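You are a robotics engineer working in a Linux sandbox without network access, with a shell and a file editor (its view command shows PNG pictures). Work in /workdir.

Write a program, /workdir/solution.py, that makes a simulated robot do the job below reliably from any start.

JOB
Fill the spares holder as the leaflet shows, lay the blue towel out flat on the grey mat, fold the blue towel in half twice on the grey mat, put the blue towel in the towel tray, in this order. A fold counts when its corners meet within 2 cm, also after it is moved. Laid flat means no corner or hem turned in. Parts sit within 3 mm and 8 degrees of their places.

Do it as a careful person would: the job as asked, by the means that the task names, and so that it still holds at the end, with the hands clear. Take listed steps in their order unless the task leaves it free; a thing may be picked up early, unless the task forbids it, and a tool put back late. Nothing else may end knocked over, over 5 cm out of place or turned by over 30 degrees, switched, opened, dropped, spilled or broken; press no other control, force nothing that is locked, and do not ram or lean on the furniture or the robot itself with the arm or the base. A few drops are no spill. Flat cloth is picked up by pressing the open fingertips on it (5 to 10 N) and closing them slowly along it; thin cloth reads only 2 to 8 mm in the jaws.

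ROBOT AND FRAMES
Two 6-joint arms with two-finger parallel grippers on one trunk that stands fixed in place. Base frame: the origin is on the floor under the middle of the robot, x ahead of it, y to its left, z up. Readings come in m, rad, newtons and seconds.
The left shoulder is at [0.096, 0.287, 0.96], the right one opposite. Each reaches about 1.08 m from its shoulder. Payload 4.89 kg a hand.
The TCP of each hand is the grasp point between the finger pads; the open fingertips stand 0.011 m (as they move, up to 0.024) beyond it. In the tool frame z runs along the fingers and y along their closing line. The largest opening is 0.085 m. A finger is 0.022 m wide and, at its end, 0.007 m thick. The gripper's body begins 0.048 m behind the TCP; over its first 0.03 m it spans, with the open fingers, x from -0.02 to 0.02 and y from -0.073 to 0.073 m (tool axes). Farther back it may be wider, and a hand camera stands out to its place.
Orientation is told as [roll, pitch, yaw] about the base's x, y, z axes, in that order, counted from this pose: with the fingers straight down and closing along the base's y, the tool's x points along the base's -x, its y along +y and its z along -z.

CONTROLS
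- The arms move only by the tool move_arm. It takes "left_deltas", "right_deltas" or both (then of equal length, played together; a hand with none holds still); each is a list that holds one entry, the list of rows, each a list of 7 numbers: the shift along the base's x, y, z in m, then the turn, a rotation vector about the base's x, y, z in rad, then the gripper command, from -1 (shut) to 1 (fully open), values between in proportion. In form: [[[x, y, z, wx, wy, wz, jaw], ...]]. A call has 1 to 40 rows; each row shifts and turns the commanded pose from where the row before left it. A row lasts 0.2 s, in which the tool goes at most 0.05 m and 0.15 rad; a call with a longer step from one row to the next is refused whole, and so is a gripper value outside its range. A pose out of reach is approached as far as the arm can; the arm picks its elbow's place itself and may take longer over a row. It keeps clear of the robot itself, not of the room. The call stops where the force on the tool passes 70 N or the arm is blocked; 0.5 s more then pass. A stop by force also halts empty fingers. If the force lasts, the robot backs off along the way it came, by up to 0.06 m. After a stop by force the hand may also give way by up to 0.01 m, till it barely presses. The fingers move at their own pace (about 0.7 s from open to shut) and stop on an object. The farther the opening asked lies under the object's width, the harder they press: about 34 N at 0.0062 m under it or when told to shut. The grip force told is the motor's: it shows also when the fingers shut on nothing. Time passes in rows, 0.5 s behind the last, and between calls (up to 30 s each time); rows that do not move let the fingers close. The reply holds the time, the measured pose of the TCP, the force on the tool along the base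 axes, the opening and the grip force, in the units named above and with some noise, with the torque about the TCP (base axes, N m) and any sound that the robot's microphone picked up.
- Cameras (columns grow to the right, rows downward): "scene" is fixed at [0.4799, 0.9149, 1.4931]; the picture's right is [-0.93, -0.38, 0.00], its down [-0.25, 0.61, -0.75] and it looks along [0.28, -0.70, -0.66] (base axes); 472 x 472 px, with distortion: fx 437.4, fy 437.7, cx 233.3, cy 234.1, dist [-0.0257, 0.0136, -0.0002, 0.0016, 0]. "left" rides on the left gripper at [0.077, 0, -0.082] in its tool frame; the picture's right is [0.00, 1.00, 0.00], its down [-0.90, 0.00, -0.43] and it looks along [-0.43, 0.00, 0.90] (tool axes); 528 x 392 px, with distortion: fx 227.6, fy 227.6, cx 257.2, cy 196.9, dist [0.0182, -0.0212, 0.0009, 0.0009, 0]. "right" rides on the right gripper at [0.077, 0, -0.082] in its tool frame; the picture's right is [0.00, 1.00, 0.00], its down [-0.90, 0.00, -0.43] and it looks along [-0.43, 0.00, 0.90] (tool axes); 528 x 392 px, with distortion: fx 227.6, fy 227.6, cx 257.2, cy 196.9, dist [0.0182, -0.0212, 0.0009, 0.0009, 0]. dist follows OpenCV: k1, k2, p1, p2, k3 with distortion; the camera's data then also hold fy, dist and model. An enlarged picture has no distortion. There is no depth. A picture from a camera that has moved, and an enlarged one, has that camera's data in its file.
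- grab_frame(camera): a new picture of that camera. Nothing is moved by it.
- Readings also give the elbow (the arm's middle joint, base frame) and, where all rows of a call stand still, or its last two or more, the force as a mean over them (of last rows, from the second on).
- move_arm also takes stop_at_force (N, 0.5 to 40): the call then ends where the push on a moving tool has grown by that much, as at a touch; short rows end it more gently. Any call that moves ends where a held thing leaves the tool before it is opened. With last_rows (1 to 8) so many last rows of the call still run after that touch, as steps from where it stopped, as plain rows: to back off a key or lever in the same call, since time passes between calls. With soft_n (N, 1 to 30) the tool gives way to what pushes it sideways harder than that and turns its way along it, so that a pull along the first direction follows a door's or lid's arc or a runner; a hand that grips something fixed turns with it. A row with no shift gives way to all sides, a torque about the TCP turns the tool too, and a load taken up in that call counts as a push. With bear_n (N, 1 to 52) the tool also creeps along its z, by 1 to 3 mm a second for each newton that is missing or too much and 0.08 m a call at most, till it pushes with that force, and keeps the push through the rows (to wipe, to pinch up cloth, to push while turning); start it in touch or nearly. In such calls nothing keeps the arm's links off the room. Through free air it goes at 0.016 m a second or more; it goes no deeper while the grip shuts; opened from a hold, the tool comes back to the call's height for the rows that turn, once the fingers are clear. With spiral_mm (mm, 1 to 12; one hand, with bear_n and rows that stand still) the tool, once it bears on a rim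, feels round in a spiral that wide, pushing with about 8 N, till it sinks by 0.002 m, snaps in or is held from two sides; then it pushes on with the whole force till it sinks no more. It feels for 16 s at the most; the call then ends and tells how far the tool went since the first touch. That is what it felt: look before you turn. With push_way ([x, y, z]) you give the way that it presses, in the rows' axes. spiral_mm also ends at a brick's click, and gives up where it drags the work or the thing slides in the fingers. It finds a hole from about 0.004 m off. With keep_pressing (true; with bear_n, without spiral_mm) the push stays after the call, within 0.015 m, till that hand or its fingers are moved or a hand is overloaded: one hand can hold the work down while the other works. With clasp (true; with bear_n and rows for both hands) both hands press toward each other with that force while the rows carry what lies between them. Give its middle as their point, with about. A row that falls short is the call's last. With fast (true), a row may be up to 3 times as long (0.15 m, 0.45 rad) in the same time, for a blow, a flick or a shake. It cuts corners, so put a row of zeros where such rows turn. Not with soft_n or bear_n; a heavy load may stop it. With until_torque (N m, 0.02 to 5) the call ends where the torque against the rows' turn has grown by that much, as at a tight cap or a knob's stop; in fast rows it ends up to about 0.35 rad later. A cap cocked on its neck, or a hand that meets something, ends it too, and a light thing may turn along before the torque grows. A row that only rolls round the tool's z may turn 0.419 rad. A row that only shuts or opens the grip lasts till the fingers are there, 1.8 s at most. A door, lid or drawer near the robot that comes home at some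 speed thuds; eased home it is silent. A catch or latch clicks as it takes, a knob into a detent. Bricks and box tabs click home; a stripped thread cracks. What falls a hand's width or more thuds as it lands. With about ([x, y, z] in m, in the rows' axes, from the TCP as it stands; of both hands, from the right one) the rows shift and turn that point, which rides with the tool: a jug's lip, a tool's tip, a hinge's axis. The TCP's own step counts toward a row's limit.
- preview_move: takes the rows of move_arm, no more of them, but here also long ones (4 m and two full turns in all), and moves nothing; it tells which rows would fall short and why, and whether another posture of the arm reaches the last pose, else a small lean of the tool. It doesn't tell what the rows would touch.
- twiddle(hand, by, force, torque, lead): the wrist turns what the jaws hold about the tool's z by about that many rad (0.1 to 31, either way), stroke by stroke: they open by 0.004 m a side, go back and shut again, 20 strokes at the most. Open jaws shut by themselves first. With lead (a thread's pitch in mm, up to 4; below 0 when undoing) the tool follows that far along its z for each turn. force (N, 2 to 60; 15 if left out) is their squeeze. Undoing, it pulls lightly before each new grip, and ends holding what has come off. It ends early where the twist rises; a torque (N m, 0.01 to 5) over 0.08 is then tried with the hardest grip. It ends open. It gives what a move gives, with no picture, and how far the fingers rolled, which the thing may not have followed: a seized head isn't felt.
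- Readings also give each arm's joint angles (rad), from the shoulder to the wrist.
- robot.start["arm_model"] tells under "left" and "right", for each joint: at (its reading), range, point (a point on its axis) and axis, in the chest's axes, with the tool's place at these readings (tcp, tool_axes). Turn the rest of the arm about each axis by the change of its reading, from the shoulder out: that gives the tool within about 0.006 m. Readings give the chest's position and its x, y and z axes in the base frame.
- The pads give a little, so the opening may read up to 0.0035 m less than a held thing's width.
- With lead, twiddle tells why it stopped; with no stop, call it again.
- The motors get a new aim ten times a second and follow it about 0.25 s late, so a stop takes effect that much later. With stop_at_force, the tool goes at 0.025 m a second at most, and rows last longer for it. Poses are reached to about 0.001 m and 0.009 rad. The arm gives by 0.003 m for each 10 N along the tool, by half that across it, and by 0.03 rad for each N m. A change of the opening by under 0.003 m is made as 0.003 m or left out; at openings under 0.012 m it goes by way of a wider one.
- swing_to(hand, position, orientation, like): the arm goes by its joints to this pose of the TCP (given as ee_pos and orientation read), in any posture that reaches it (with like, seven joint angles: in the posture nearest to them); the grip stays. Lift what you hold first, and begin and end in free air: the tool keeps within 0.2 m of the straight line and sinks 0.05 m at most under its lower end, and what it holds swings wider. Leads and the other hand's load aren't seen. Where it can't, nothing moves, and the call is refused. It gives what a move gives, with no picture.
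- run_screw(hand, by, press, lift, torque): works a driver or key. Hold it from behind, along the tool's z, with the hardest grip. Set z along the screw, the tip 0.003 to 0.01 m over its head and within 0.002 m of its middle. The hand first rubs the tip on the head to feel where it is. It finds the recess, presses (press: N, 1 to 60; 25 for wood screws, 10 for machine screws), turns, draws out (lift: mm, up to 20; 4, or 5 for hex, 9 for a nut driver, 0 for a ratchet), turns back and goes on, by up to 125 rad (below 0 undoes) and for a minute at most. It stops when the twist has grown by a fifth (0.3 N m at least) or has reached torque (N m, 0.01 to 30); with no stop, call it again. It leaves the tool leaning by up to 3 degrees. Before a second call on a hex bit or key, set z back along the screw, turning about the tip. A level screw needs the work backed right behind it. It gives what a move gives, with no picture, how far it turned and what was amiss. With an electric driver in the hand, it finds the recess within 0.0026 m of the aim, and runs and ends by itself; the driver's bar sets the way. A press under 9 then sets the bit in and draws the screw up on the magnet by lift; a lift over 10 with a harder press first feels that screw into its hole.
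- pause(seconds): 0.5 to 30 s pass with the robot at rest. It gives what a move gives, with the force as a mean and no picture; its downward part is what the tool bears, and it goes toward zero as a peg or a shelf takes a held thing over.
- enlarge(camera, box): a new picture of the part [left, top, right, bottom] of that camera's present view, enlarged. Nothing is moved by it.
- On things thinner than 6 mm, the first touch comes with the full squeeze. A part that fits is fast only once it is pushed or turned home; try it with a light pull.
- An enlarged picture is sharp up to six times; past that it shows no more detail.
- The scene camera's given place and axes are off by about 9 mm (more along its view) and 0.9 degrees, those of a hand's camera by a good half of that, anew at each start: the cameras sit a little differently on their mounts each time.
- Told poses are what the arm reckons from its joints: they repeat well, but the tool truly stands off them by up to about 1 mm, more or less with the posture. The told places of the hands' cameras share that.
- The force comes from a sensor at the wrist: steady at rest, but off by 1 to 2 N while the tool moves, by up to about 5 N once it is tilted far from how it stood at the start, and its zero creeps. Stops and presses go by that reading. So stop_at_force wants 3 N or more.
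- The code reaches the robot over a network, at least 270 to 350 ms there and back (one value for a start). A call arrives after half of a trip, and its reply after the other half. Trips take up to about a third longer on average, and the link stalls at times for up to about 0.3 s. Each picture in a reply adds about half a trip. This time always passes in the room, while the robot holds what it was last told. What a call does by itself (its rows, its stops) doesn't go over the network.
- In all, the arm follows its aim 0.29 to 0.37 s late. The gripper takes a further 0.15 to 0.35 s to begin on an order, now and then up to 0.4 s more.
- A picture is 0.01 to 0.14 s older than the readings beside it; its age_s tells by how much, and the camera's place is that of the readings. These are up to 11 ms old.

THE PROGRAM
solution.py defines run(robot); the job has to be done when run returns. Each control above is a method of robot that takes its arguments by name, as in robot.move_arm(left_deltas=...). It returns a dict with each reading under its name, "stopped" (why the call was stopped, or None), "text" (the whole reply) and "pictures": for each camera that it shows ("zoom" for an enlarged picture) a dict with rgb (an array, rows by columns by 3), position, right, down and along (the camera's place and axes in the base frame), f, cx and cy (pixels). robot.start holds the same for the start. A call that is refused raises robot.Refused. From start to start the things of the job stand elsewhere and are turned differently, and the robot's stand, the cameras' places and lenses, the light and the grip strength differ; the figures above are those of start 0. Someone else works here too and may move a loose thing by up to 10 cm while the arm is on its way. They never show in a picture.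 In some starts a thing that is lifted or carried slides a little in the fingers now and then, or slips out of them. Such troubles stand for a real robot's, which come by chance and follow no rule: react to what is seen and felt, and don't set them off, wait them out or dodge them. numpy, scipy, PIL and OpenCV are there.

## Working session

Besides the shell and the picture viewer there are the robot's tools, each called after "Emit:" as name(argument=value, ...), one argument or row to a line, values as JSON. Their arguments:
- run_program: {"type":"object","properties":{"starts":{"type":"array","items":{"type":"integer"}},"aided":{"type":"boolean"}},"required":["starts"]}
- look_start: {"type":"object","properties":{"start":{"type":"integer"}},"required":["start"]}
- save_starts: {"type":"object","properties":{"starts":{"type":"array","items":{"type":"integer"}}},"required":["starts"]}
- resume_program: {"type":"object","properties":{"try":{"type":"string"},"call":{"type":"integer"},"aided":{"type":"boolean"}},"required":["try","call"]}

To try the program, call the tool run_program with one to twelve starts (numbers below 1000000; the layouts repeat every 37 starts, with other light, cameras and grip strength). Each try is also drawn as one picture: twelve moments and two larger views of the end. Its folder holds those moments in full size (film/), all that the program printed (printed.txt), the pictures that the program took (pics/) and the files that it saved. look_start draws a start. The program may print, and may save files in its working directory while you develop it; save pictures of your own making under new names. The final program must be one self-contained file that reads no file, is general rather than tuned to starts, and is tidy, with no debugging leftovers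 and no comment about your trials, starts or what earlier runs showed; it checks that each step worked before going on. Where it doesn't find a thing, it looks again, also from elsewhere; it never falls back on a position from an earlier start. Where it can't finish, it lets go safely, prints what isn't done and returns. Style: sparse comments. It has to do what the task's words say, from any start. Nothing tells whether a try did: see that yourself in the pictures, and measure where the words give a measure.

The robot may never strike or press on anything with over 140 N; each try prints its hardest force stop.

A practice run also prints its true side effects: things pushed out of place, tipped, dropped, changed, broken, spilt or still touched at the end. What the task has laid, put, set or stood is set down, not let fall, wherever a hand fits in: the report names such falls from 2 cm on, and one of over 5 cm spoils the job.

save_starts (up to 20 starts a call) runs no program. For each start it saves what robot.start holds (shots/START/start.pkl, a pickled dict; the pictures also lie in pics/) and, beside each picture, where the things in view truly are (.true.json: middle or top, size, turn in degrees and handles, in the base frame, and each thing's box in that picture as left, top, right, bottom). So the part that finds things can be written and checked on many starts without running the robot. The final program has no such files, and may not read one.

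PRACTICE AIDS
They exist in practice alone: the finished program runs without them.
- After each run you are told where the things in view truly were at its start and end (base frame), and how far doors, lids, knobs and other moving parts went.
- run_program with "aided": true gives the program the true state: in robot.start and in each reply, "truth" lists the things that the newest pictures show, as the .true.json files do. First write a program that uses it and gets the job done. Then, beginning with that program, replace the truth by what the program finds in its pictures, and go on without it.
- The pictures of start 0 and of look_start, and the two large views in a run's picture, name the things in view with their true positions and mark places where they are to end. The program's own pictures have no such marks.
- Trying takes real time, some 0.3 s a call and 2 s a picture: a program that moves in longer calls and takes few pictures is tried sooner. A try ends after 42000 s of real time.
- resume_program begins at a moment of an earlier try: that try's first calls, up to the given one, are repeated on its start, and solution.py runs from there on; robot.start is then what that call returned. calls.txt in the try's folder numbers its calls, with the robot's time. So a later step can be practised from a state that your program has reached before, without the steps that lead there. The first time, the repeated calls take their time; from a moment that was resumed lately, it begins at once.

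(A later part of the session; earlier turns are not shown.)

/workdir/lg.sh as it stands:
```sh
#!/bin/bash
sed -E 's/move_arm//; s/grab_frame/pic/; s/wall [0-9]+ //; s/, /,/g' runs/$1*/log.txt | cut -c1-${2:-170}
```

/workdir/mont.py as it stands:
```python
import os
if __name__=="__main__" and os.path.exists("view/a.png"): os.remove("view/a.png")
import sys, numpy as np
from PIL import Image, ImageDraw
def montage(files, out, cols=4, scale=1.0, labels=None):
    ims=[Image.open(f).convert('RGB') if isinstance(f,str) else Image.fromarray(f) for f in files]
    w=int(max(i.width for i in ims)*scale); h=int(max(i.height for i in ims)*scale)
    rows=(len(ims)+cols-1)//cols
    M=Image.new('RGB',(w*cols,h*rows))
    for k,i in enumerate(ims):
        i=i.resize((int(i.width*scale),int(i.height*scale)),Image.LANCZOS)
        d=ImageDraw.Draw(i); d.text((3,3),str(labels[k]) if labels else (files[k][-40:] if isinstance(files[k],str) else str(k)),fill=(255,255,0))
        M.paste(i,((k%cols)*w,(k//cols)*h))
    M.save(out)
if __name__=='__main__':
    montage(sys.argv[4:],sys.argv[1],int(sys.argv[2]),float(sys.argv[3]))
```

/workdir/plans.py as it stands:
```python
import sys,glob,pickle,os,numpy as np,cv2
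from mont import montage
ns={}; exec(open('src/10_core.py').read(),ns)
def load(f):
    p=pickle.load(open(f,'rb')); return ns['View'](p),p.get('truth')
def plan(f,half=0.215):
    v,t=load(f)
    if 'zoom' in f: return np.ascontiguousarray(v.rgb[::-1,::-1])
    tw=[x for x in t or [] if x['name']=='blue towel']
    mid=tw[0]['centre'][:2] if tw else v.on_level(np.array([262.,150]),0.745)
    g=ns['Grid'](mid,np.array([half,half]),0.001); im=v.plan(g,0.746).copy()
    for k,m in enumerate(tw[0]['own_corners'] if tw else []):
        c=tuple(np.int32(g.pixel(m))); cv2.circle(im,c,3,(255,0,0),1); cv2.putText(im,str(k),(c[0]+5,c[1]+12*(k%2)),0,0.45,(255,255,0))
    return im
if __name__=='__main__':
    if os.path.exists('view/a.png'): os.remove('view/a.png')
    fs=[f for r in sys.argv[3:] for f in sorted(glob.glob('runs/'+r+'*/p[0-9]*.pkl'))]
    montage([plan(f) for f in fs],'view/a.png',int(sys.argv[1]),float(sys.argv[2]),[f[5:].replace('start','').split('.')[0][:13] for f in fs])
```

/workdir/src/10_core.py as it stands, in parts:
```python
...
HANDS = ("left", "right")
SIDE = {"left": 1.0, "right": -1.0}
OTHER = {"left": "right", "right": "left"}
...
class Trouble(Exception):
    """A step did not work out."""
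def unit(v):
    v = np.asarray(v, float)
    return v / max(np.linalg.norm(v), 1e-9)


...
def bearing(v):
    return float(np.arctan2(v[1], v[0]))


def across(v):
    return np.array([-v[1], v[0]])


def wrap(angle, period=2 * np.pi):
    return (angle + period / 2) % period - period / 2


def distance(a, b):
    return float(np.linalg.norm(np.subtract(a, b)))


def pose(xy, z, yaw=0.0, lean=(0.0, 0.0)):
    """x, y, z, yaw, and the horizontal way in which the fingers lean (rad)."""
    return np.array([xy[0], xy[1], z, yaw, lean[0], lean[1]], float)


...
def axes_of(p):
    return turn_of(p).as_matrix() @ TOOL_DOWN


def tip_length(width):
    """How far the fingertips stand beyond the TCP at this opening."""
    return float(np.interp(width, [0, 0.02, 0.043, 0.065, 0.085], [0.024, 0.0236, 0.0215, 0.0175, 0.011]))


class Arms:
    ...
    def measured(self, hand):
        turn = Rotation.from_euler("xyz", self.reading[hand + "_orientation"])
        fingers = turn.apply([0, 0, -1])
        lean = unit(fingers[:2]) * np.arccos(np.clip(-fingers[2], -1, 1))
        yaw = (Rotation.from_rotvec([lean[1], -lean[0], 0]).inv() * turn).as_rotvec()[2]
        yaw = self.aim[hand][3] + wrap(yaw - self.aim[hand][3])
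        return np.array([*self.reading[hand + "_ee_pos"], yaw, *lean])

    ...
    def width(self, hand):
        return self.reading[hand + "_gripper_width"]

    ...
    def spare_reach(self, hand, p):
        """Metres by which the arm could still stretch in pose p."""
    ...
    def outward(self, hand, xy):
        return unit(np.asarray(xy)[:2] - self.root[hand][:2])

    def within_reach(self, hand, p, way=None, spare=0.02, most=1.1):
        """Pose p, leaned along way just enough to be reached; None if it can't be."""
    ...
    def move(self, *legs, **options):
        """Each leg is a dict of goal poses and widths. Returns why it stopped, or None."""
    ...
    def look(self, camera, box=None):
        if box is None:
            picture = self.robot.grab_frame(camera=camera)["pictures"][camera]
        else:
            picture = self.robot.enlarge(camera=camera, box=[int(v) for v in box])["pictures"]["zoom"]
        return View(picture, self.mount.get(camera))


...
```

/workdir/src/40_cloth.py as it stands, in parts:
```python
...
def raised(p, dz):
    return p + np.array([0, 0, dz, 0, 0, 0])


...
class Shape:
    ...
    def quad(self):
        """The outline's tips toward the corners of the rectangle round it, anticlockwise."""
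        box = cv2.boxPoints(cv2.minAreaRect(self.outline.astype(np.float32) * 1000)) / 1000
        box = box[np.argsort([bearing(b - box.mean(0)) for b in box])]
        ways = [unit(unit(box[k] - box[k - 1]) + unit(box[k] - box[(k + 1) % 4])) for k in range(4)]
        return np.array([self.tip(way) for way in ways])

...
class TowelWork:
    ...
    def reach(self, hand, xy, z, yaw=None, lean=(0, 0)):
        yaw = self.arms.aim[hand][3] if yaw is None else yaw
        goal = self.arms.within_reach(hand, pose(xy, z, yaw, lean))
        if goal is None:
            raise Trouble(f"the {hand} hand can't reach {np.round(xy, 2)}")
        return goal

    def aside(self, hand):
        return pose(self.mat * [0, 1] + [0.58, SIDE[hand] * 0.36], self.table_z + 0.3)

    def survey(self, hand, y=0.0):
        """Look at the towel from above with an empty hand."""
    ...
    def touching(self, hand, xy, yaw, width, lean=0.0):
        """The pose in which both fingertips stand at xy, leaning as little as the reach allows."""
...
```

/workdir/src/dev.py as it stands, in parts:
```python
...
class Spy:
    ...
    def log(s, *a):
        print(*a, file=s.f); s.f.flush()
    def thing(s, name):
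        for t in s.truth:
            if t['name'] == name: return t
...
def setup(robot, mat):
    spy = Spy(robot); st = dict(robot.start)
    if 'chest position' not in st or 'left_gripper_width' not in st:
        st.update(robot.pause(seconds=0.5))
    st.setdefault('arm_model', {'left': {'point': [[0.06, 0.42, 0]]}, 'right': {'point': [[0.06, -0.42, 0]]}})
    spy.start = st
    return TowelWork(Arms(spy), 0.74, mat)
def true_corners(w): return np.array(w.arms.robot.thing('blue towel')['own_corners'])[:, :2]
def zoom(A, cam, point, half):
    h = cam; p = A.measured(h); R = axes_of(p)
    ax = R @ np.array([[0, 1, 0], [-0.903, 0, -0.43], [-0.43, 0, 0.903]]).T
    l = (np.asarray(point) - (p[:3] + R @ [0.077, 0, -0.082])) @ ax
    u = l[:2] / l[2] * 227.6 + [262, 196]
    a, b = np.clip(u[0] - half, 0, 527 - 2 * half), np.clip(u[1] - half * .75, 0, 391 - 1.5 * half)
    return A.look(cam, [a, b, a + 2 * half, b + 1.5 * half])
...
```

View /workdir/view/a.png

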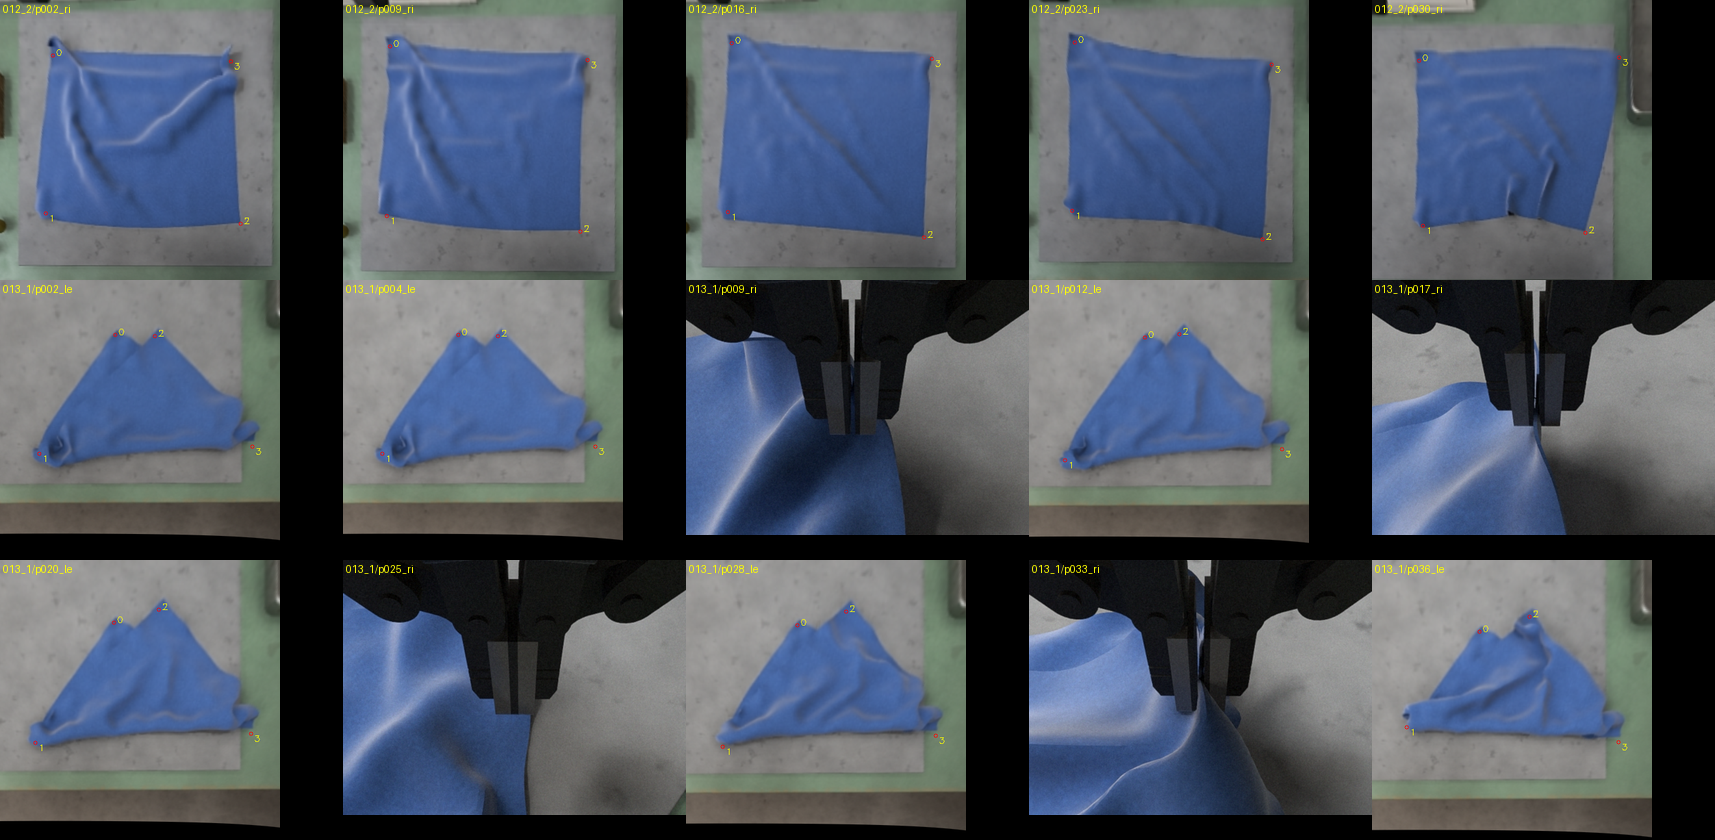

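```bash
cd /workdir && head -3 runs/012_start2/calls.txt; grep -n grab runs/012_start2/calls.txt | tail -6; cat > exp/lib2.py <<'E'
V = lambda *a: np.array(a, float)
def shifted(p, xy, dz=0): return p + np.r_[xy, dz, 0, 0, 0]
def scoop(w, grips, depth=0.025, layers=1, force=6, anchor=1.0, gap=0.013, lift=0.02):
    A = w.arms; width = depth + gap; spots = {}
    for h, (edge, into) in grips.items():
        yaw = wrap(bearing(into) + np.pi / 2, np.pi)
        p = w.touching(h, edge + into * (depth - width / 2), yaw, width)
        tilt = 0.002 * layers / width
        p[4:] += into * tilt; p[:2] -= into * tilt * 0.022; p[2] += 0.001 * (layers - 2)
        spots[h] = p
    A.move({**{h: A.within_reach(h, raised(p, 0.05), spare=0.01) for h, p in spots.items()}, **{h + '_width': width for h in spots}}, {h: raised(p, 0.002) for h, p in spots.items()})
    A.move({**{h: A.aim[h] for h in spots}, 'rows': 5}, bear_n=force)
    q = {h: shifted(A.aim[h], grips[h][1] * anchor * (width - 0.013) / 2) for h in spots}
    e = {h: shifted(q[h], grips[h][1] * anchor * 0.005) for h in spots}
    A.move({**q, **{h + '_width': 0.013 for h in spots}, 'gently': True, 'rows': 4}, {**e, **{h + '_width': 0 for h in spots}}, bear_n=force)
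    A.move({**{h: raised(A.aim[h], lift) for h in spots}, 'step': 0.01})
    A.robot.log('# scoop', A.robot.n, [(h, A.width(h), round(float(np.hypot(*p[4:])), 2)) for h, p in spots.items()], 'depth', depth, 'layers', layers)
def wipe(w, outs, dist=0.035, height=0.006):
    A = w.arms
    A.move({h + '_width': 0.016 for h in outs}, {**{h: shifted(A.aim[h], o * dist) for h, o in outs.items()}, 'step': 0.012}, {h: shifted(A.aim[h], o * (dist + 0.01), 0.06) for h, o in outs.items()})
def peek(w, hands=HANDS):
    for h in hands: zoom(w.arms, h, w.arms.aim[h][:3] + [0, 0, -0.025], 130)
def fold1(w, far, near, g=0.025):
    A = w.arms
    d = {h: unit(unit(near[h] - far[h]) + unit(far[OTHER[h]] - far[h])) for h in HANDS}
    e = {h: unit(unit(far[h] - near[h]) + unit(near[OTHER[h]] - near[h])) for h in HANDS}
    A.move({h: w.reach(h, far[h] - [0.06, 0], 0.9, -SIDE[h] * 0.78) for h in HANDS})
    scoop(w, {h: (far[h], d[h]) for h in HANDS}, g)
    peek(w)
    a = {h: A.aim[h].copy() for h in HANDS}
    b = {h: pose(near[h] + e[h] * g, w.mat_z + 0.024 + 0.008, a[h][3] - SIDE[h] * np.pi / 2) for h in HANDS}
    legs = []
    for f, z in ((0.15, 0.045), (0.35, 0.085), (0.55, 0.09), (0.8, 0.035), (0.92, 0.008), (1, 0)):
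        leg = {'step': 0.025}
        for h in HANDS:
            p = a[h] + f * (b[h] - a[h]); p[2] = b[h][2] + z; p[4:] = 0
            leg[h] = A.within_reach(h, p)
        legs.append(leg)
    A.move(*legs)
    peek(w)
    wipe(w, {h: -e[h] for h in HANDS})
E
cat > exp/e10.py <<'E'
def run(robot):
    w = setup(robot, (0.821, -0.05)); A = w.arms
    A.look('right'); c = true_corners(w)
    fold1(w, {'left': c[0], 'right': c[3]}, {'left': c[1], 'right': c[2]})
    w.survey('right', -0.1); c = true_corners(w)
    for h, tip, into, depth in (('left', (c[0] + c[1]) / 2, unit(V(1, -1)), 0.032), ('right', (c[2] + c[3]) / 2 + [0.012, 0], V(0, 1), 0.028)):
        A.move({OTHER[h]: w.aside(OTHER[h])})
        scoop(w, {h: (tip, into)}, depth, 2, lift=0.04, gap=0.018)
        peek(w, [h])
        A.move({h: raised(A.aim[h], -0.032)})
        wipe(w, {h: -into})
    w.survey('right', -0.1)
E
cat > build.sh <<'E'
#!/bin/bash
cat src/10_core.py src/40_cloth.py src/dev.py "$@" > solution.py; python3 -c "import solution"; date
E
chmod +x build.sh; ./build.sh exp/lib2.py exp/e10.py
```

```text
1 2.0 s move_arm
2 2.4 s grab_frame
3 3.9 s move_arm
34:34 101.5 s grab_frame
36:36 104.2 s grab_frame
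43:43 118.3 s grab_frame
50:50 130.6 s grab_frame
57:57 144.2 s grab_frame
64:64 158.8 s grab_frame
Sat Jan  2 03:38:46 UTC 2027
```

Emit:
resume_program(
  try="012_start2",
  call=50,
  aided=true,
)

```text
start 2: the program ran to its end; ended at 192 s after 32 calls; force stops 0; side effects: none; picture: runs/014_start2/film.png
truly, at the start (base frame, m): wide torch cup middle [0.691, 0.378, 0.764], turned 5.0 degrees; wide torch cup middle [0.74, 0.31, 0.764], turned 121.0 degrees; gas lens middle [0.687, 0.176, 0.762], turned -89.0 degrees; gas lens middle [0.745, 0.41, 0.762], turned 42.0 degrees; gas lens middle [0.811, 0.25, 0.762], turned -147.0 degrees; small torch cup middle [0.686, 0.48, 0.763], turned 91.0 degrees; small torch cup middle [0.704, 0.261, 0.763], turned 88.0 degrees; small torch cup middle [0.786, 0.367, 0.763], turned -111.0 degrees; torch back cap middle [0.65, 0.194, 0.761], turned -32.0 degrees; torch back cap middle [0.757, 0.25, 0.761], turned -45.0 degrees; blue towel middle [0.702, -0.398, 0.757], its own corners [[0.681, -0.404, 0.741], [0.647, -0.457, 0.762], [0.685, -0.388, 0.776], [0.777, -0.312, 0.741]], 26% lying open; grey mat top [0.821, -0.05, 0.744], turned -90.0 degrees; towel tray top [0.973, -0.377, 0.744], turned -89.0 degrees; towel tray middle [0.973, -0.377, 0.755], turned -89.0 degrees
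truly, at the end (base frame, m): wide torch cup middle [0.691, 0.378, 0.764], turned 5.0 degrees; wide torch cup middle [0.74, 0.31, 0.764], turned 121.0 degrees; gas lens middle [0.687, 0.176, 0.762], turned -89.0 degrees; gas lens middle [0.745, 0.41, 0.762], turned 42.0 degrees; gas lens middle [0.811, 0.25, 0.762], turned -147.0 degrees; small torch cup middle [0.686, 0.48, 0.763], turned 91.0 degrees; small torch cup middle [0.704, 0.261, 0.763], turned 88.0 degrees; small torch cup middle [0.786, 0.367, 0.763], turned -111.0 degrees; torch back cap middle [0.65, 0.194, 0.761], turned -32.0 degrees; torch back cap middle [0.757, 0.25, 0.761], turned -45.0 degrees; blue towel middle [0.756, -0.042, 0.748], its own corners [[0.705, 0.104, 0.764], [0.707, 0.104, 0.745], [0.68, -0.191, 0.745], [0.681, -0.184, 0.763]], 50% lying open; grey mat top [0.821, -0.05, 0.744], turned -90.0 degrees; towel tray top [0.973, -0.377, 0.744], turned -89.0 degrees
```

```bash
cd /workdir; ./lg.sh 014 200; python3 plans.py 5 0.65 014
```

```text
1 pic towel [[0.972,0.099,0.754],[0.712,0.105,0.745],[0.673,-0.196,0.745],[0.948,-0.208,0.745]] open 0.98 top 0.757
2  t 135.1 | l [0.912,0.0989,0.9005] F [0.0,-0.3,0.6] w 0.0 | r [0.8875,-0.2078,0.9009] F [-0.1,0.8,-0.1] w 0.0852 
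3  t 138.5 | l [0.9635,0.1,0.7717] F [-0.6,0.6,0.1] w 0.0379 | r [0.9444,-0.2044,0.7694] F [-0.1,1.4,0.3] w 0.0379 
4  t 140.6 | l [0.9644,0.0997,0.7696] F [-3.3,2.7,5.7] w 0.0379 | r [0.944,-0.2045,0.7679] F [-1.2,-0.4,6.6] w 0.0379 {'bear_n': 6}
5  t 142.6 | l [0.9529,0.0886,0.7711] F [1.8,3.9,6.3] w 0.0017 | r [0.9335,-0.1924,0.7698] F [2.4,-2.9,6.7] w 0.0017 {'bear_n': 6}
6  t 144.0 | l [0.9517,0.0876,0.7869] F [-0.7,0.5,-0.5] w 0.0017 | r [0.9324,-0.1913,0.786] F [-0.5,1.4,0.4] w 0.0017 
# scoop 6 [('left',0.0017,0.27),('right',0.0017,0.06)] depth 0.025 layers 1
7 enlarge towel [[0.952,0.085,0.774],[0.712,0.105,0.745],[0.674,-0.194,0.745],[0.931,-0.19,0.762]] open 0.96 top 0.774
8 enlarge towel [[0.952,0.085,0.774],[0.712,0.105,0.745],[0.674,-0.194,0.745],[0.931,-0.19,0.762]] open 0.96 top 0.774
9  t 149.5 | l [0.7278,0.0855,0.7769] F [0.6,-0.4,0.8] w 0.0017 | r [0.6928,-0.1798,0.7764] F [0.2,1.1,0.2] w 0.0017 
10 enlarge towel [[0.729,0.086,0.764],[0.712,0.105,0.745],[0.674,-0.194,0.745],[0.692,-0.178,0.752]] open 0.5 top 0.767
11 enlarge towel [[0.729,0.087,0.764],[0.712,0.105,0.745],[0.674,-0.194,0.745],[0.692,-0.178,0.752]] open 0.5 top 0.766
12  t 153.2 | l [0.6988,0.1202,0.8362] F [-0.5,-0.6,-0.1] w 0.0156 | r [0.6579,-0.2088,0.8358] F [-0.6,1.1,0.0] w 0.0156 
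13  t 157.9 | l [0.5795,0.3104,1.0399] F [0.2,-0.2,0.1] w 0.0156 | r [0.6923,-0.1494,1.0809] F [-0.9,0.4,0.1] w 0.0852 
14 pic towel [[0.709,0.101,0.754],[0.713,0.105,0.745],[0.674,-0.194,0.745],[0.687,-0.185,0.756]] open 0.51 top 0.763
# survey 14 share 0.502 truth 0.51 sides [0.308 0.138 0.326 0.136] diag [0.353 0.337] flat False
15  t 160.7 | r [0.5808,-0.4089,1.0415] F [0.0,1.4,1.1] w 0.0852 
16  t 163.5 | l [0.7135,0.0996,0.768] F [-0.3,0.0,0.6] w 0.0497 
17  t 165.6 | l [0.714,0.0996,0.7673] F [-1.5,0.6,6.8] w 0.0504 {'bear_n': 6}
18  t 167.6 | l [0.7304,0.0836,0.7697] F [-3.2,2.3,5.8] w 0.0036 {'bear_n': 6}
19  t 169.4 | l [0.7304,0.0833,0.8077] F [-0.4,-0.1,-0.5] w 0.0036 
# scoop 19 [('left',0.0036,0.08)] depth 0.032 layers 2
20 enlarge towel [[0.728,0.078,0.802],[0.735,0.086,0.783],[0.674,-0.194,0.745],[0.687,-0.184,0.756]] open 0.48 top 0.802
21  t 171.2 | l [0.7305,0.0831,0.7755] F [-0.2,-0.6,1.0] w 0.0036 
22  t 174.0 | l [0.6988,0.1142,0.8353] F [0.4,-0.2,0.1] w 0.0156 
23  t 176.4 | l [0.5806,0.3092,1.0399] F [0.2,-0.7,-0.1] w 0.0156 
24  t 179.2 | r [0.6931,-0.1857,0.7686] F [-1.2,0.9,0.6] w 0.0463 
25  t 181.2 | r [0.6932,-0.1856,0.7677] F [-2.9,0.4,6.5] w 0.0468 {'bear_n': 6}
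26  t 183.2 | r [0.6935,-0.1667,0.77] F [-0.5,-3.0,6.2] w 0.0019 {'bear_n': 6}
27  t 185.1 | r [0.6927,-0.165,0.8075] F [0.9,1.3,0.0] w 0.0017 
# scoop 27 [('right',0.0017,0.09)] depth 0.028 layers 2
28 enlarge towel [[0.705,0.104,0.764],[0.707,0.104,0.745],[0.681,-0.178,0.777],[0.684,-0.164,0.804]] open 0.47 top 0.808
29  t 186.9 | r [0.6929,-0.1647,0.7764] F [-0.2,1.3,0.8] w 0.0017 
30  t 189.5 | r [0.6931,-0.2102,0.8359] F [-0.2,0.9,0.2] w 0.0156 
31  t 191.8 | l [0.5806,0.3092,1.0399] F [0.5,-0.5,0.3] w 0.0156 | r [0.6914,-0.1502,1.0806] F [-0.3,1.1,0.3] w 0.0852 
32 pic towel [[0.705,0.104,0.764],[0.707,0.104,0.745],[0.68,-0.191,0.745],[0.681,-0.184,0.763]] open 0.5 top 0.765
# survey 32 share 0.493 truth 0.5 sides [0.306 0.122 0.325 0.131] diag [0.347 0.334] flat False
```

View /workdir/view/a.png

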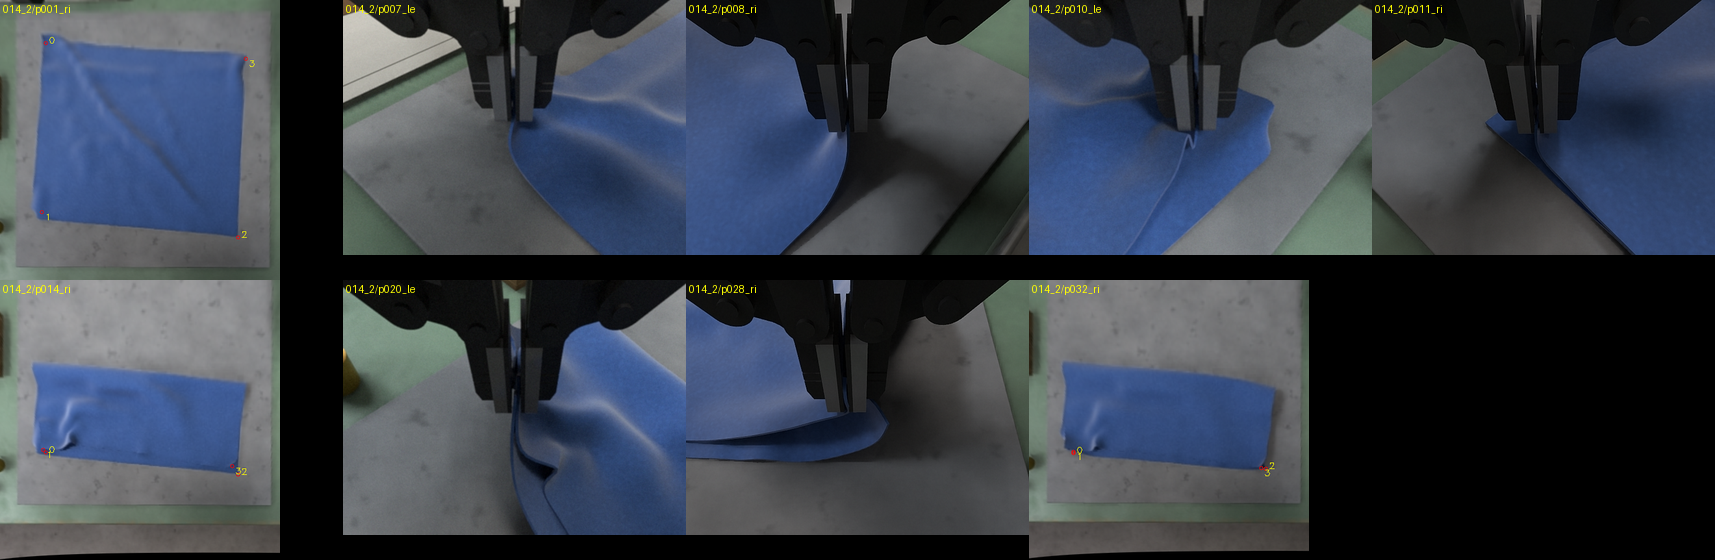

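```bash
cd /workdir
cat >> exp/lib2.py <<'E'
def leaned(p, lean, width=0):
    q = p.copy(); q[4:] = lean
    q[:3] += (axes_of(p)[:, 2] - axes_of(q)[:, 2]) * tip_length(width)
    return q
def tips_at(w, h, xy, z, yaw, lean=(0, 0)):
    A = w.arms; way = A.outward(h, xy)
    for extra in np.arange(0, 1.1, 0.02):
        p = pose(xy, z, yaw, np.asarray(lean) + way * extra)
        p[:3] -= axes_of(p)[:, 2] * 0.024
        if A.spare_reach(h, p) > 0.022: return p
    raise Trouble('reach')
def lowest(p, width):
    R = axes_of(p)
    return abs(R[2, 0]) * 0.011 + abs(R[2, 1]) * (width / 2 + 0.007)
def smooth_out(w, tips, outs, depth, z):
    A = w.arms
    def at(h, d, dz):
        p = tips_at(w, h, tips[h] + outs[h] * d, z + dz, A.aim[h][3], A.aim[h][4:])
        return raised(p, lowest(p, 0.016))
    A.move({**{h + '_width': 0.016 for h in outs}}, {**{h: at(h, depth + 0.004, 0.005) for h in outs}, 'step': 0.012}, {**{h: at(h, depth + 0.004, -0.002) for h in outs}, 'rows': 2})
    A.move({h: at(h, depth + 0.004, 0.05) for h in outs})
def fold2(w, far, near, far_to, near_to, g=0.028, m=0.018):
    A = w.arms
    u = unit(far_to + near_to - far - near); s = unit(far - near); t = unit(far_to - near_to)
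    A.move({'right': w.aside('right')})
    scoop(w, {'left': (near + m * s, across(s))}, g, 2, gap=0.016, lift=0.012)
    lean = {'left': V(0.55, -0.2), 'right': V(0, 0.1)}
    A.move({'left': leaned(A.aim['left'], lean['left'])})
    A.move({'right': w.reach('right', far + [0, -0.1], 0.87, 0)})
    scoop(w, {'right': (far - m * s, across(s))}, g, 2, gap=0.016, lift=0.012)
    peek(w)
    a = {h: A.aim[h][:3] + axes_of(A.aim[h])[:, 2] * 0.024 for h in HANDS}
    b = {'left': near_to + m * t - across(t) * g, 'right': far_to - m * t - across(t) * g}
    turn = wrap(bearing(t) - bearing(s))
    legs = []
    for f, z in ((0.15, 0.045), (0.35, 0.095), (0.55, 0.10), (0.8, 0.04), (0.92, 0.01), (1, 0)):
        leg = {'step': 0.025}
        for h in HANDS:
            leg[h] = tips_at(w, h, a[h][:2] + f * (b[h] - a[h][:2]), w.mat_z + 0.016 + z, A.aim[h][3] + f * turn, lean[h])
        legs.append(leg)
    A.move(*legs[:3]); A.look('scene'); A.move(*legs[3:])
    peek(w)
    smooth_out(w, b, {h: across(t) for h in HANDS}, g, w.mat_z + 0.008)
def to_tray(w, corner, into, goal, g=0.04):
    A = w.arms
    A.move({'left': w.aside('left')})
    scoop(w, {'right': (corner, into)}, g, 4, gap=0.016, lift=0.015)
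    peek(w, ['right'])
    a = corner + into * g; b = goal + into * g; yaw = A.aim['right'][3]
    L = distance(a, b); d = unit(b - a)
    legs = [{'right': tips_at(w, 'right', b - d * back, 0.74 + z, yaw), 'step': 0.025} for back, z in ((L - 0.08, 0.05), (0.26, 0.075), (0.12, 0.065), (0.03, 0.03), (0, 0.022))]
    A.move(*legs[:2], {'left': pose(w.mat + [-0.05, 0.05], 1.0, -0.8)}); A.look('left')
    A.move(*legs[2:]); A.look('left')
    smooth_out(w, {'right': b}, {'right': -into}, g - 0.008, 0.744 + 0.008)
E
cat > exp/e11.py <<'E'
def ordered(s):
    q = s.quad(); m = q.mean(0)
    pick = lambda x, y: q[np.argmax((q - m) @ [x, y])]
    return {'fl': pick(1, 1), 'fr': pick(1, -1), 'nl': pick(-1, 1), 'nr': pick(-1, -1)}
def run(robot):
    w = setup(robot, (0.821, -0.05)); A = w.arms
    q = ordered(w.survey('right', -0.1)); c = true_corners(w); A.robot.log(q)
    off = (c[1] + c[2] - q['nl'] - q['nr']) / 2
    q = {k: v + off for k, v in q.items()}
    fold2(w, q['fr'], q['nr'], q['fl'], q['nl'])
    q = {k: v + off for k, v in ordered(w.survey('right', 0.0)).items()}
    into = unit(unit(q['fl'] - q['fr']) + unit(q['nr'] - q['fr']))
    to_tray(w, q['fr'], into, V(0.973 + 0.06, -0.377 - 0.08))
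    A.move({'right': w.reach('right', (0.83, -0.377), 1.0, 0, (0.15, 0)), 'right_width': 0.085}); A.look('right')
E
./build.sh exp/lib2.py exp/e11.py
```

```text
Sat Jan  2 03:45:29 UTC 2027
```

Emit:
resume_program(
  try="014_start2",
  call=64,
  aided=true,
)

```text
start 2: the program ran to its end; ended at 229 s after 38 calls; force stops 0; side effects: none; picture: runs/015_start2/film.png
truly, at the start (base frame, m): wide torch cup middle [0.691, 0.378, 0.764], turned 5.0 degrees; wide torch cup middle [0.74, 0.31, 0.764], turned 121.0 degrees; gas lens middle [0.687, 0.176, 0.762], turned -89.0 degrees; gas lens middle [0.745, 0.41, 0.762], turned 42.0 degrees; gas lens middle [0.811, 0.25, 0.762], turned -147.0 degrees; small torch cup middle [0.686, 0.48, 0.763], turned 91.0 degrees; small torch cup middle [0.704, 0.261, 0.763], turned 88.0 degrees; small torch cup middle [0.786, 0.367, 0.763], turned -111.0 degrees; torch back cap middle [0.65, 0.194, 0.761], turned -32.0 degrees; torch back cap middle [0.757, 0.25, 0.761], turned -45.0 degrees; blue towel middle [0.702, -0.398, 0.757], its own corners [[0.681, -0.404, 0.741], [0.647, -0.457, 0.762], [0.685, -0.388, 0.776], [0.777, -0.312, 0.741]], 26% lying open; grey mat top [0.821, -0.05, 0.744], turned -90.0 degrees; towel tray top [0.973, -0.377, 0.744], turned -89.0 degrees; towel tray middle [0.973, -0.377, 0.755], turned -89.0 degrees
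truly, at the end (base frame, m): wide torch cup middle [0.691, 0.378, 0.764], turned 5.0 degrees; wide torch cup middle [0.74, 0.31, 0.764], turned 121.0 degrees; gas lens middle [0.687, 0.176, 0.762], turned -89.0 degrees; gas lens middle [0.745, 0.41, 0.762], turned 42.0 degrees; gas lens middle [0.811, 0.25, 0.762], turned -147.0 degrees; small torch cup middle [0.686, 0.48, 0.763], turned 91.0 degrees; small torch cup middle [0.704, 0.261, 0.763], turned 88.0 degrees; small torch cup middle [0.786, 0.367, 0.763], turned -111.0 degrees; torch back cap middle [0.65, 0.194, 0.761], turned -32.0 degrees; torch back cap middle [0.757, 0.25, 0.761], turned -45.0 degrees; blue towel middle [0.967, -0.36, 0.75], its own corners [[0.926, -0.267, 0.759], [0.917, -0.267, 0.747], [0.909, -0.302, 0.753], [0.921, -0.284, 0.755]], 27% lying open; grey mat top [0.821, -0.05, 0.744], turned -90.0 degrees; towel tray top [0.973, -0.377, 0.744], turned -89.0 degrees; towel tray middle [0.973, -0.377, 0.755], turned -89.0 degrees; safety goggles middle [1.196, -0.51, 0.777], turned -78.0 degrees; leaflet middle [1.127, 0.179, 0.873], turned -89.0 degrees
```

```bash
cd /workdir; ./lg.sh 015 230 | grep -E 'pic|enlarge|#|STOP|TEXT|REF'; python3 plans.py 5 0.65 015
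```

```text
2 pic towel [[0.709,0.101,0.754],[0.713,0.105,0.745],[0.674,-0.194,0.745],[0.687,-0.185,0.756]] open 0.51 top 0.763
# survey 2 share 0.502 truth 0.51 sides [0.309 0.137 0.326 0.136] diag [0.353 0.336] flat False
# scoop 7 [('left',0.0017,0.09)] depth 0.028 layers 2
# scoop 13 [('right',0.0019,0.09)] depth 0.028 layers 2
14 enlarge towel [[0.709,0.105,0.753],[0.713,0.105,0.745],[0.676,-0.188,0.745],[0.684,-0.17,0.759]] open 0.49 top 0.769
15 enlarge towel [[0.709,0.105,0.753],[0.713,0.105,0.745],[0.676,-0.188,0.745],[0.684,-0.17,0.759]] open 0.49 top 0.769
17 pic towel [[0.709,0.105,0.753],[0.713,0.105,0.745],[0.694,-0.041,0.842],[0.701,-0.031,0.863]] open 0.32 top 0.873
19 enlarge towel [[0.715,0.116,0.753],[0.713,0.105,0.745],[0.704,0.076,0.751],[0.715,0.082,0.764]] open 0.26 top 0.782
20 enlarge towel [[0.715,0.116,0.753],[0.713,0.105,0.745],[0.704,0.076,0.752],[0.715,0.082,0.764]] open 0.26 top 0.782
24 pic towel [[0.715,0.116,0.753],[0.713,0.105,0.745],[0.703,0.075,0.754],[0.713,0.094,0.751]] open 0.26 top 0.779
# survey 24 share 0.264 truth 0.26 sides [0.142 0.145 0.159 0.138] diag [0.207 0.206] flat False
# scoop 29 [('right',0.0031,0.14)] depth 0.04 layers 4
30 enlarge towel [[0.715,0.117,0.753],[0.713,0.105,0.745],[0.704,0.076,0.755],[0.713,0.095,0.751]] open 0.25 top 0.773
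32 pic towel [[0.81,-0.056,0.751],[0.799,-0.052,0.745],[0.797,-0.096,0.755],[0.807,-0.078,0.75]] open 0.23 top 0.829
34 pic towel [[0.926,-0.267,0.759],[0.917,-0.267,0.747],[0.909,-0.302,0.753],[0.921,-0.284,0.755]] open 0.26 top 0.775
38 pic towel [[0.926,-0.267,0.759],[0.917,-0.267,0.747],[0.909,-0.302,0.753],[0.921,-0.284,0.755]] open 0.27 top 0.771
```

View /workdir/view/a.png

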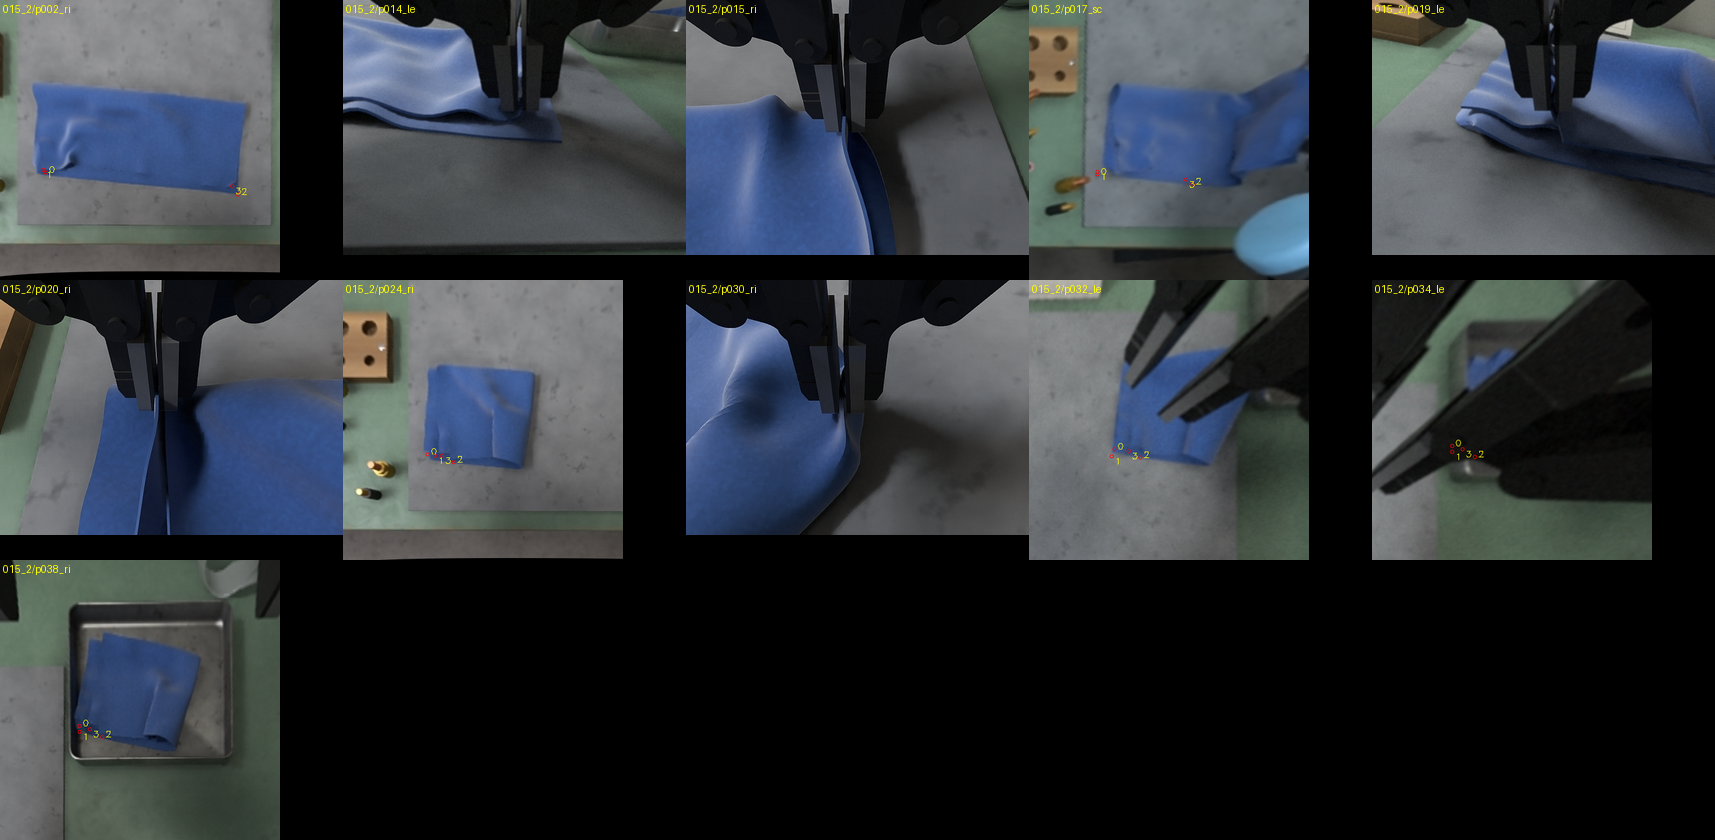

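```bash
cd /workdir
python3 - <<'E'
s=open('/workdir/exp/lib2.py').read()
s=s.replace("gap=0.013, lift=0.02):","gap=0.013, lift=0.02, tilt0=None):").replace("tilt = 0.002 * layers / width","tilt = 0.002 * layers / width if tilt0 is None else tilt0")
open('/workdir/exp/lib2.py','w').write(s)
E
cat > exp/e12.py <<'E'
def run(robot):
    w = setup(robot, (0.821, -0.05)); A = w.arms
    A.look('right'); c = true_corners(w)
    A.move({h: pose((0.72, -0.05 + SIDE[h] * 0.15), 0.86) for h in HANDS})
    for kind, depth, tilt, force in (('d', .03, .05, 6), ('d', .03, .10, 6), ('d', .03, .05, 12), ('d', .03, .10, 3), ('d', .04, .06, 6), ('d', .022, .1, 6), ('s', .03, .05, 10), ('s', .04, .07, 6), ('s', .03, .13, 6), ('s', .03, .0, 6)):
        A.look('right'); c = true_corners(w); B = {'left': c[1], 'right': c[2]}
        into = {h: unit(V(1, -SIDE[h])) if kind == 'd' else V(0, -SIDE[h]) for h in HANDS}
        edge = {h: B[h] + (V(0.016, 0) if kind == 's' else 0) for h in HANDS}
        scoop(w, {h: (edge[h], into[h]) for h in HANDS}, depth, 2, force, lift=0.035, tilt0=tilt, gap=0.014)
        peek(w)
        t = np.array(A.robot.thing('blue towel')['own_corners'])
        tips = {h: A.measured(h)[2] - 0.024 for h in HANDS}
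        A.robot.log('## ', kind, depth, tilt, force, 'L', A.width('left'), 'T,B above tips', (t[[0, 1], 2] - tips['left']).round(3), 'R', A.width('right'), (t[[3, 2], 2] - tips['right']).round(3))
        A.move({h: raised(A.aim[h], -0.028) for h in HANDS})
        smooth_out(w, {h: A.aim[h][:2].copy() for h in HANDS}, {h: -into[h] for h in HANDS}, depth, w.mat_z + 0.004)
    w.survey('right', -0.1)
E
./build.sh exp/lib2.py exp/e12.py
```

```text
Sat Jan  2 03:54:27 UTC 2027
```

Emit:
resume_program(
  try="014_start2",
  call=64,
  aided=true,
)

```text
start 2: the program ran to its end; ended at 325 s after 104 calls; force stops 0; side effects: none; picture: runs/016_start2/film.png
truly, at the start (base frame, m): wide torch cup middle [0.691, 0.378, 0.764], turned 5.0 degrees; wide torch cup middle [0.74, 0.31, 0.764], turned 121.0 degrees; gas lens middle [0.687, 0.176, 0.762], turned -89.0 degrees; gas lens middle [0.745, 0.41, 0.762], turned 42.0 degrees; gas lens middle [0.811, 0.25, 0.762], turned -147.0 degrees; small torch cup middle [0.686, 0.48, 0.763], turned 91.0 degrees; small torch cup middle [0.704, 0.261, 0.763], turned 88.0 degrees; small torch cup middle [0.786, 0.367, 0.763], turned -111.0 degrees; torch back cap middle [0.65, 0.194, 0.761], turned -32.0 degrees; torch back cap middle [0.757, 0.25, 0.761], turned -45.0 degrees; blue towel middle [0.702, -0.398, 0.757], its own corners [[0.681, -0.404, 0.741], [0.647, -0.457, 0.762], [0.685, -0.388, 0.776], [0.777, -0.312, 0.741]], 26% lying open; grey mat top [0.821, -0.05, 0.744], turned -90.0 degrees; towel tray top [0.973, -0.377, 0.744], turned -89.0 degrees; towel tray middle [0.973, -0.377, 0.755], turned -89.0 degrees
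truly, at the end (base frame, m): wide torch cup middle [0.691, 0.378, 0.764], turned 5.0 degrees; wide torch cup middle [0.74, 0.31, 0.764], turned 121.0 degrees; gas lens middle [0.687, 0.176, 0.762], turned -89.0 degrees; gas lens middle [0.745, 0.41, 0.762], turned 42.0 degrees; gas lens middle [0.811, 0.25, 0.762], turned -147.0 degrees; small torch cup middle [0.686, 0.48, 0.763], turned 91.0 degrees; small torch cup middle [0.704, 0.261, 0.763], turned 88.0 degrees; small torch cup middle [0.786, 0.367, 0.763], turned -111.0 degrees; torch back cap middle [0.65, 0.194, 0.761], turned -32.0 degrees; torch back cap middle [0.757, 0.25, 0.761], turned -45.0 degrees; blue towel middle [0.747, 0.031, 0.753], its own corners [[0.74, 0.146, 0.745], [0.726, 0.061, 0.746], [0.716, -0.107, 0.753], [0.697, -0.083, 0.756]], 34% lying open; grey mat top [0.821, -0.05, 0.744], turned -90.0 degrees; towel tray top [0.973, -0.377, 0.744], turned -89.0 degrees
```

```bash
cd /workdir; ./lg.sh 016 230 | grep -E 'pic|##|STOP|TEXT|REF'; python3 - <<'E'
import glob,plans
from mont import montage
fs=sorted(glob.glob('runs/016*/p*zoom.pkl'))
montage([plans.plan(f)[60:,100:428] for f in fs],'view/a.png',10,0.55,[f[-20:-9] for f in fs])
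E
```

```text
1 pic towel [[0.709,0.101,0.754],[0.713,0.105,0.745],[0.674,-0.194,0.745],[0.687,-0.185,0.756]] open 0.51 top 0.763
3 pic towel [[0.709,0.101,0.754],[0.713,0.105,0.745],[0.674,-0.194,0.745],[0.687,-0.185,0.756]] open 0.51 top 0.763
##  d 0.03 0.05 6 L 0.0036 T,B above tips [ 0.023 -0.001] R 0.0017 [ 0.011 -0.034]
13 pic towel [[0.701,0.108,0.754],[0.718,0.096,0.745],[0.677,-0.19,0.745],[0.685,-0.185,0.757]] open 0.5 top 0.759
##  d 0.03 0.1 6 L 0.0041 T,B above tips [-0.003 -0.012] R 0.0019 [ 0.02 -0.  ]
23 pic towel [[0.697,0.115,0.745],[0.746,0.083,0.747],[0.68,-0.186,0.75],[0.676,-0.175,0.758]] open 0.5 top 0.762
27  t 199.9 | l [0.7656,0.0635,0.7937] F [-0.2,0.0,-0.1] w 0.0 | r [0.6991,-0.1662,0.7915] F [-1.2,0.6,0.7] w 0.0024  STOP stopped in row 4 (left hand): the held thing left the tool; the commanded pose is now the measured one
##  d 0.03 0.05 12 L 0.0 T,B above tips [-0.02  -0.022] R 0.0024 [0.025 0.01 ]
33 pic towel [[0.7,0.12,0.745],[0.744,0.084,0.746],[0.676,-0.184,0.748],[0.667,-0.182,0.758]] open 0.5 top 0.762
##  d 0.03 0.1 3 L 0.0017 T,B above tips [-0.027 -0.031] R 0.0019 [ 0.024 -0.   ]
43 pic towel [[0.727,0.121,0.749],[0.733,0.091,0.747],[0.683,-0.185,0.751],[0.671,-0.176,0.758]] open 0.49 top 0.769
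##  d 0.04 0.06 6 L 0.0031 T,B above tips [-0.001 -0.009] R 0.0031 [0.014 0.01 ]
53 pic towel [[0.719,0.141,0.746],[0.751,0.066,0.747],[0.69,-0.184,0.747],[0.67,-0.152,0.759]] open 0.46 top 0.762
##  d 0.022 0.1 6 L 0.0031 T,B above tips [-0.037 -0.029] R 0.0017 [-0.009  0.002]
63 pic towel [[0.72,0.128,0.745],[0.752,0.064,0.747],[0.698,-0.179,0.753],[0.67,-0.144,0.756]] open 0.45 top 0.77
##  s 0.03 0.05 10 L 0.0036 T,B above tips [-0.033 -0.025] R 0.0019 [0.009 0.01 ]
73 pic towel [[0.727,0.142,0.745],[0.748,0.071,0.75],[0.703,-0.157,0.755],[0.681,-0.127,0.756]] open 0.42 top 0.783
##  s 0.04 0.07 6 L 0.0036 T,B above tips [-0.034 -0.026] R 0.0029 [0.02  0.022]
83 pic towel [[0.728,0.149,0.744],[0.742,0.068,0.749],[0.715,-0.133,0.751],[0.693,-0.104,0.759]] open 0.39 top 0.798
##  s 0.03 0.13 6 L 0.0036 T,B above tips [-0.037 -0.022] R 0.0024 [0.006 0.012]
93 pic towel [[0.747,0.139,0.745],[0.727,0.056,0.746],[0.716,-0.11,0.752],[0.697,-0.082,0.758]] open 0.34 top 0.815
##  s 0.03 0.0 6 L 0.0019 T,B above tips [-0.039 -0.038] R 0.0 [-0.022 -0.019]
102  t 322.1 | l [0.7428,0.062,0.8185] F [-0.1,-0.7,-0.1] w 0.0161 | r [0.7315,-0.1151,0.8186] F [-0.1,1.2,0.1] w 0.0161  STOP stopped in row 2 (left hand): the held thing left the tool; the commanded pose is now the measured one
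104 pic towel [[0.74,0.146,0.745],[0.726,0.061,0.746],[0.716,-0.107,0.753],[0.697,-0.083,0.756]] open 0.34 top 0.796
```

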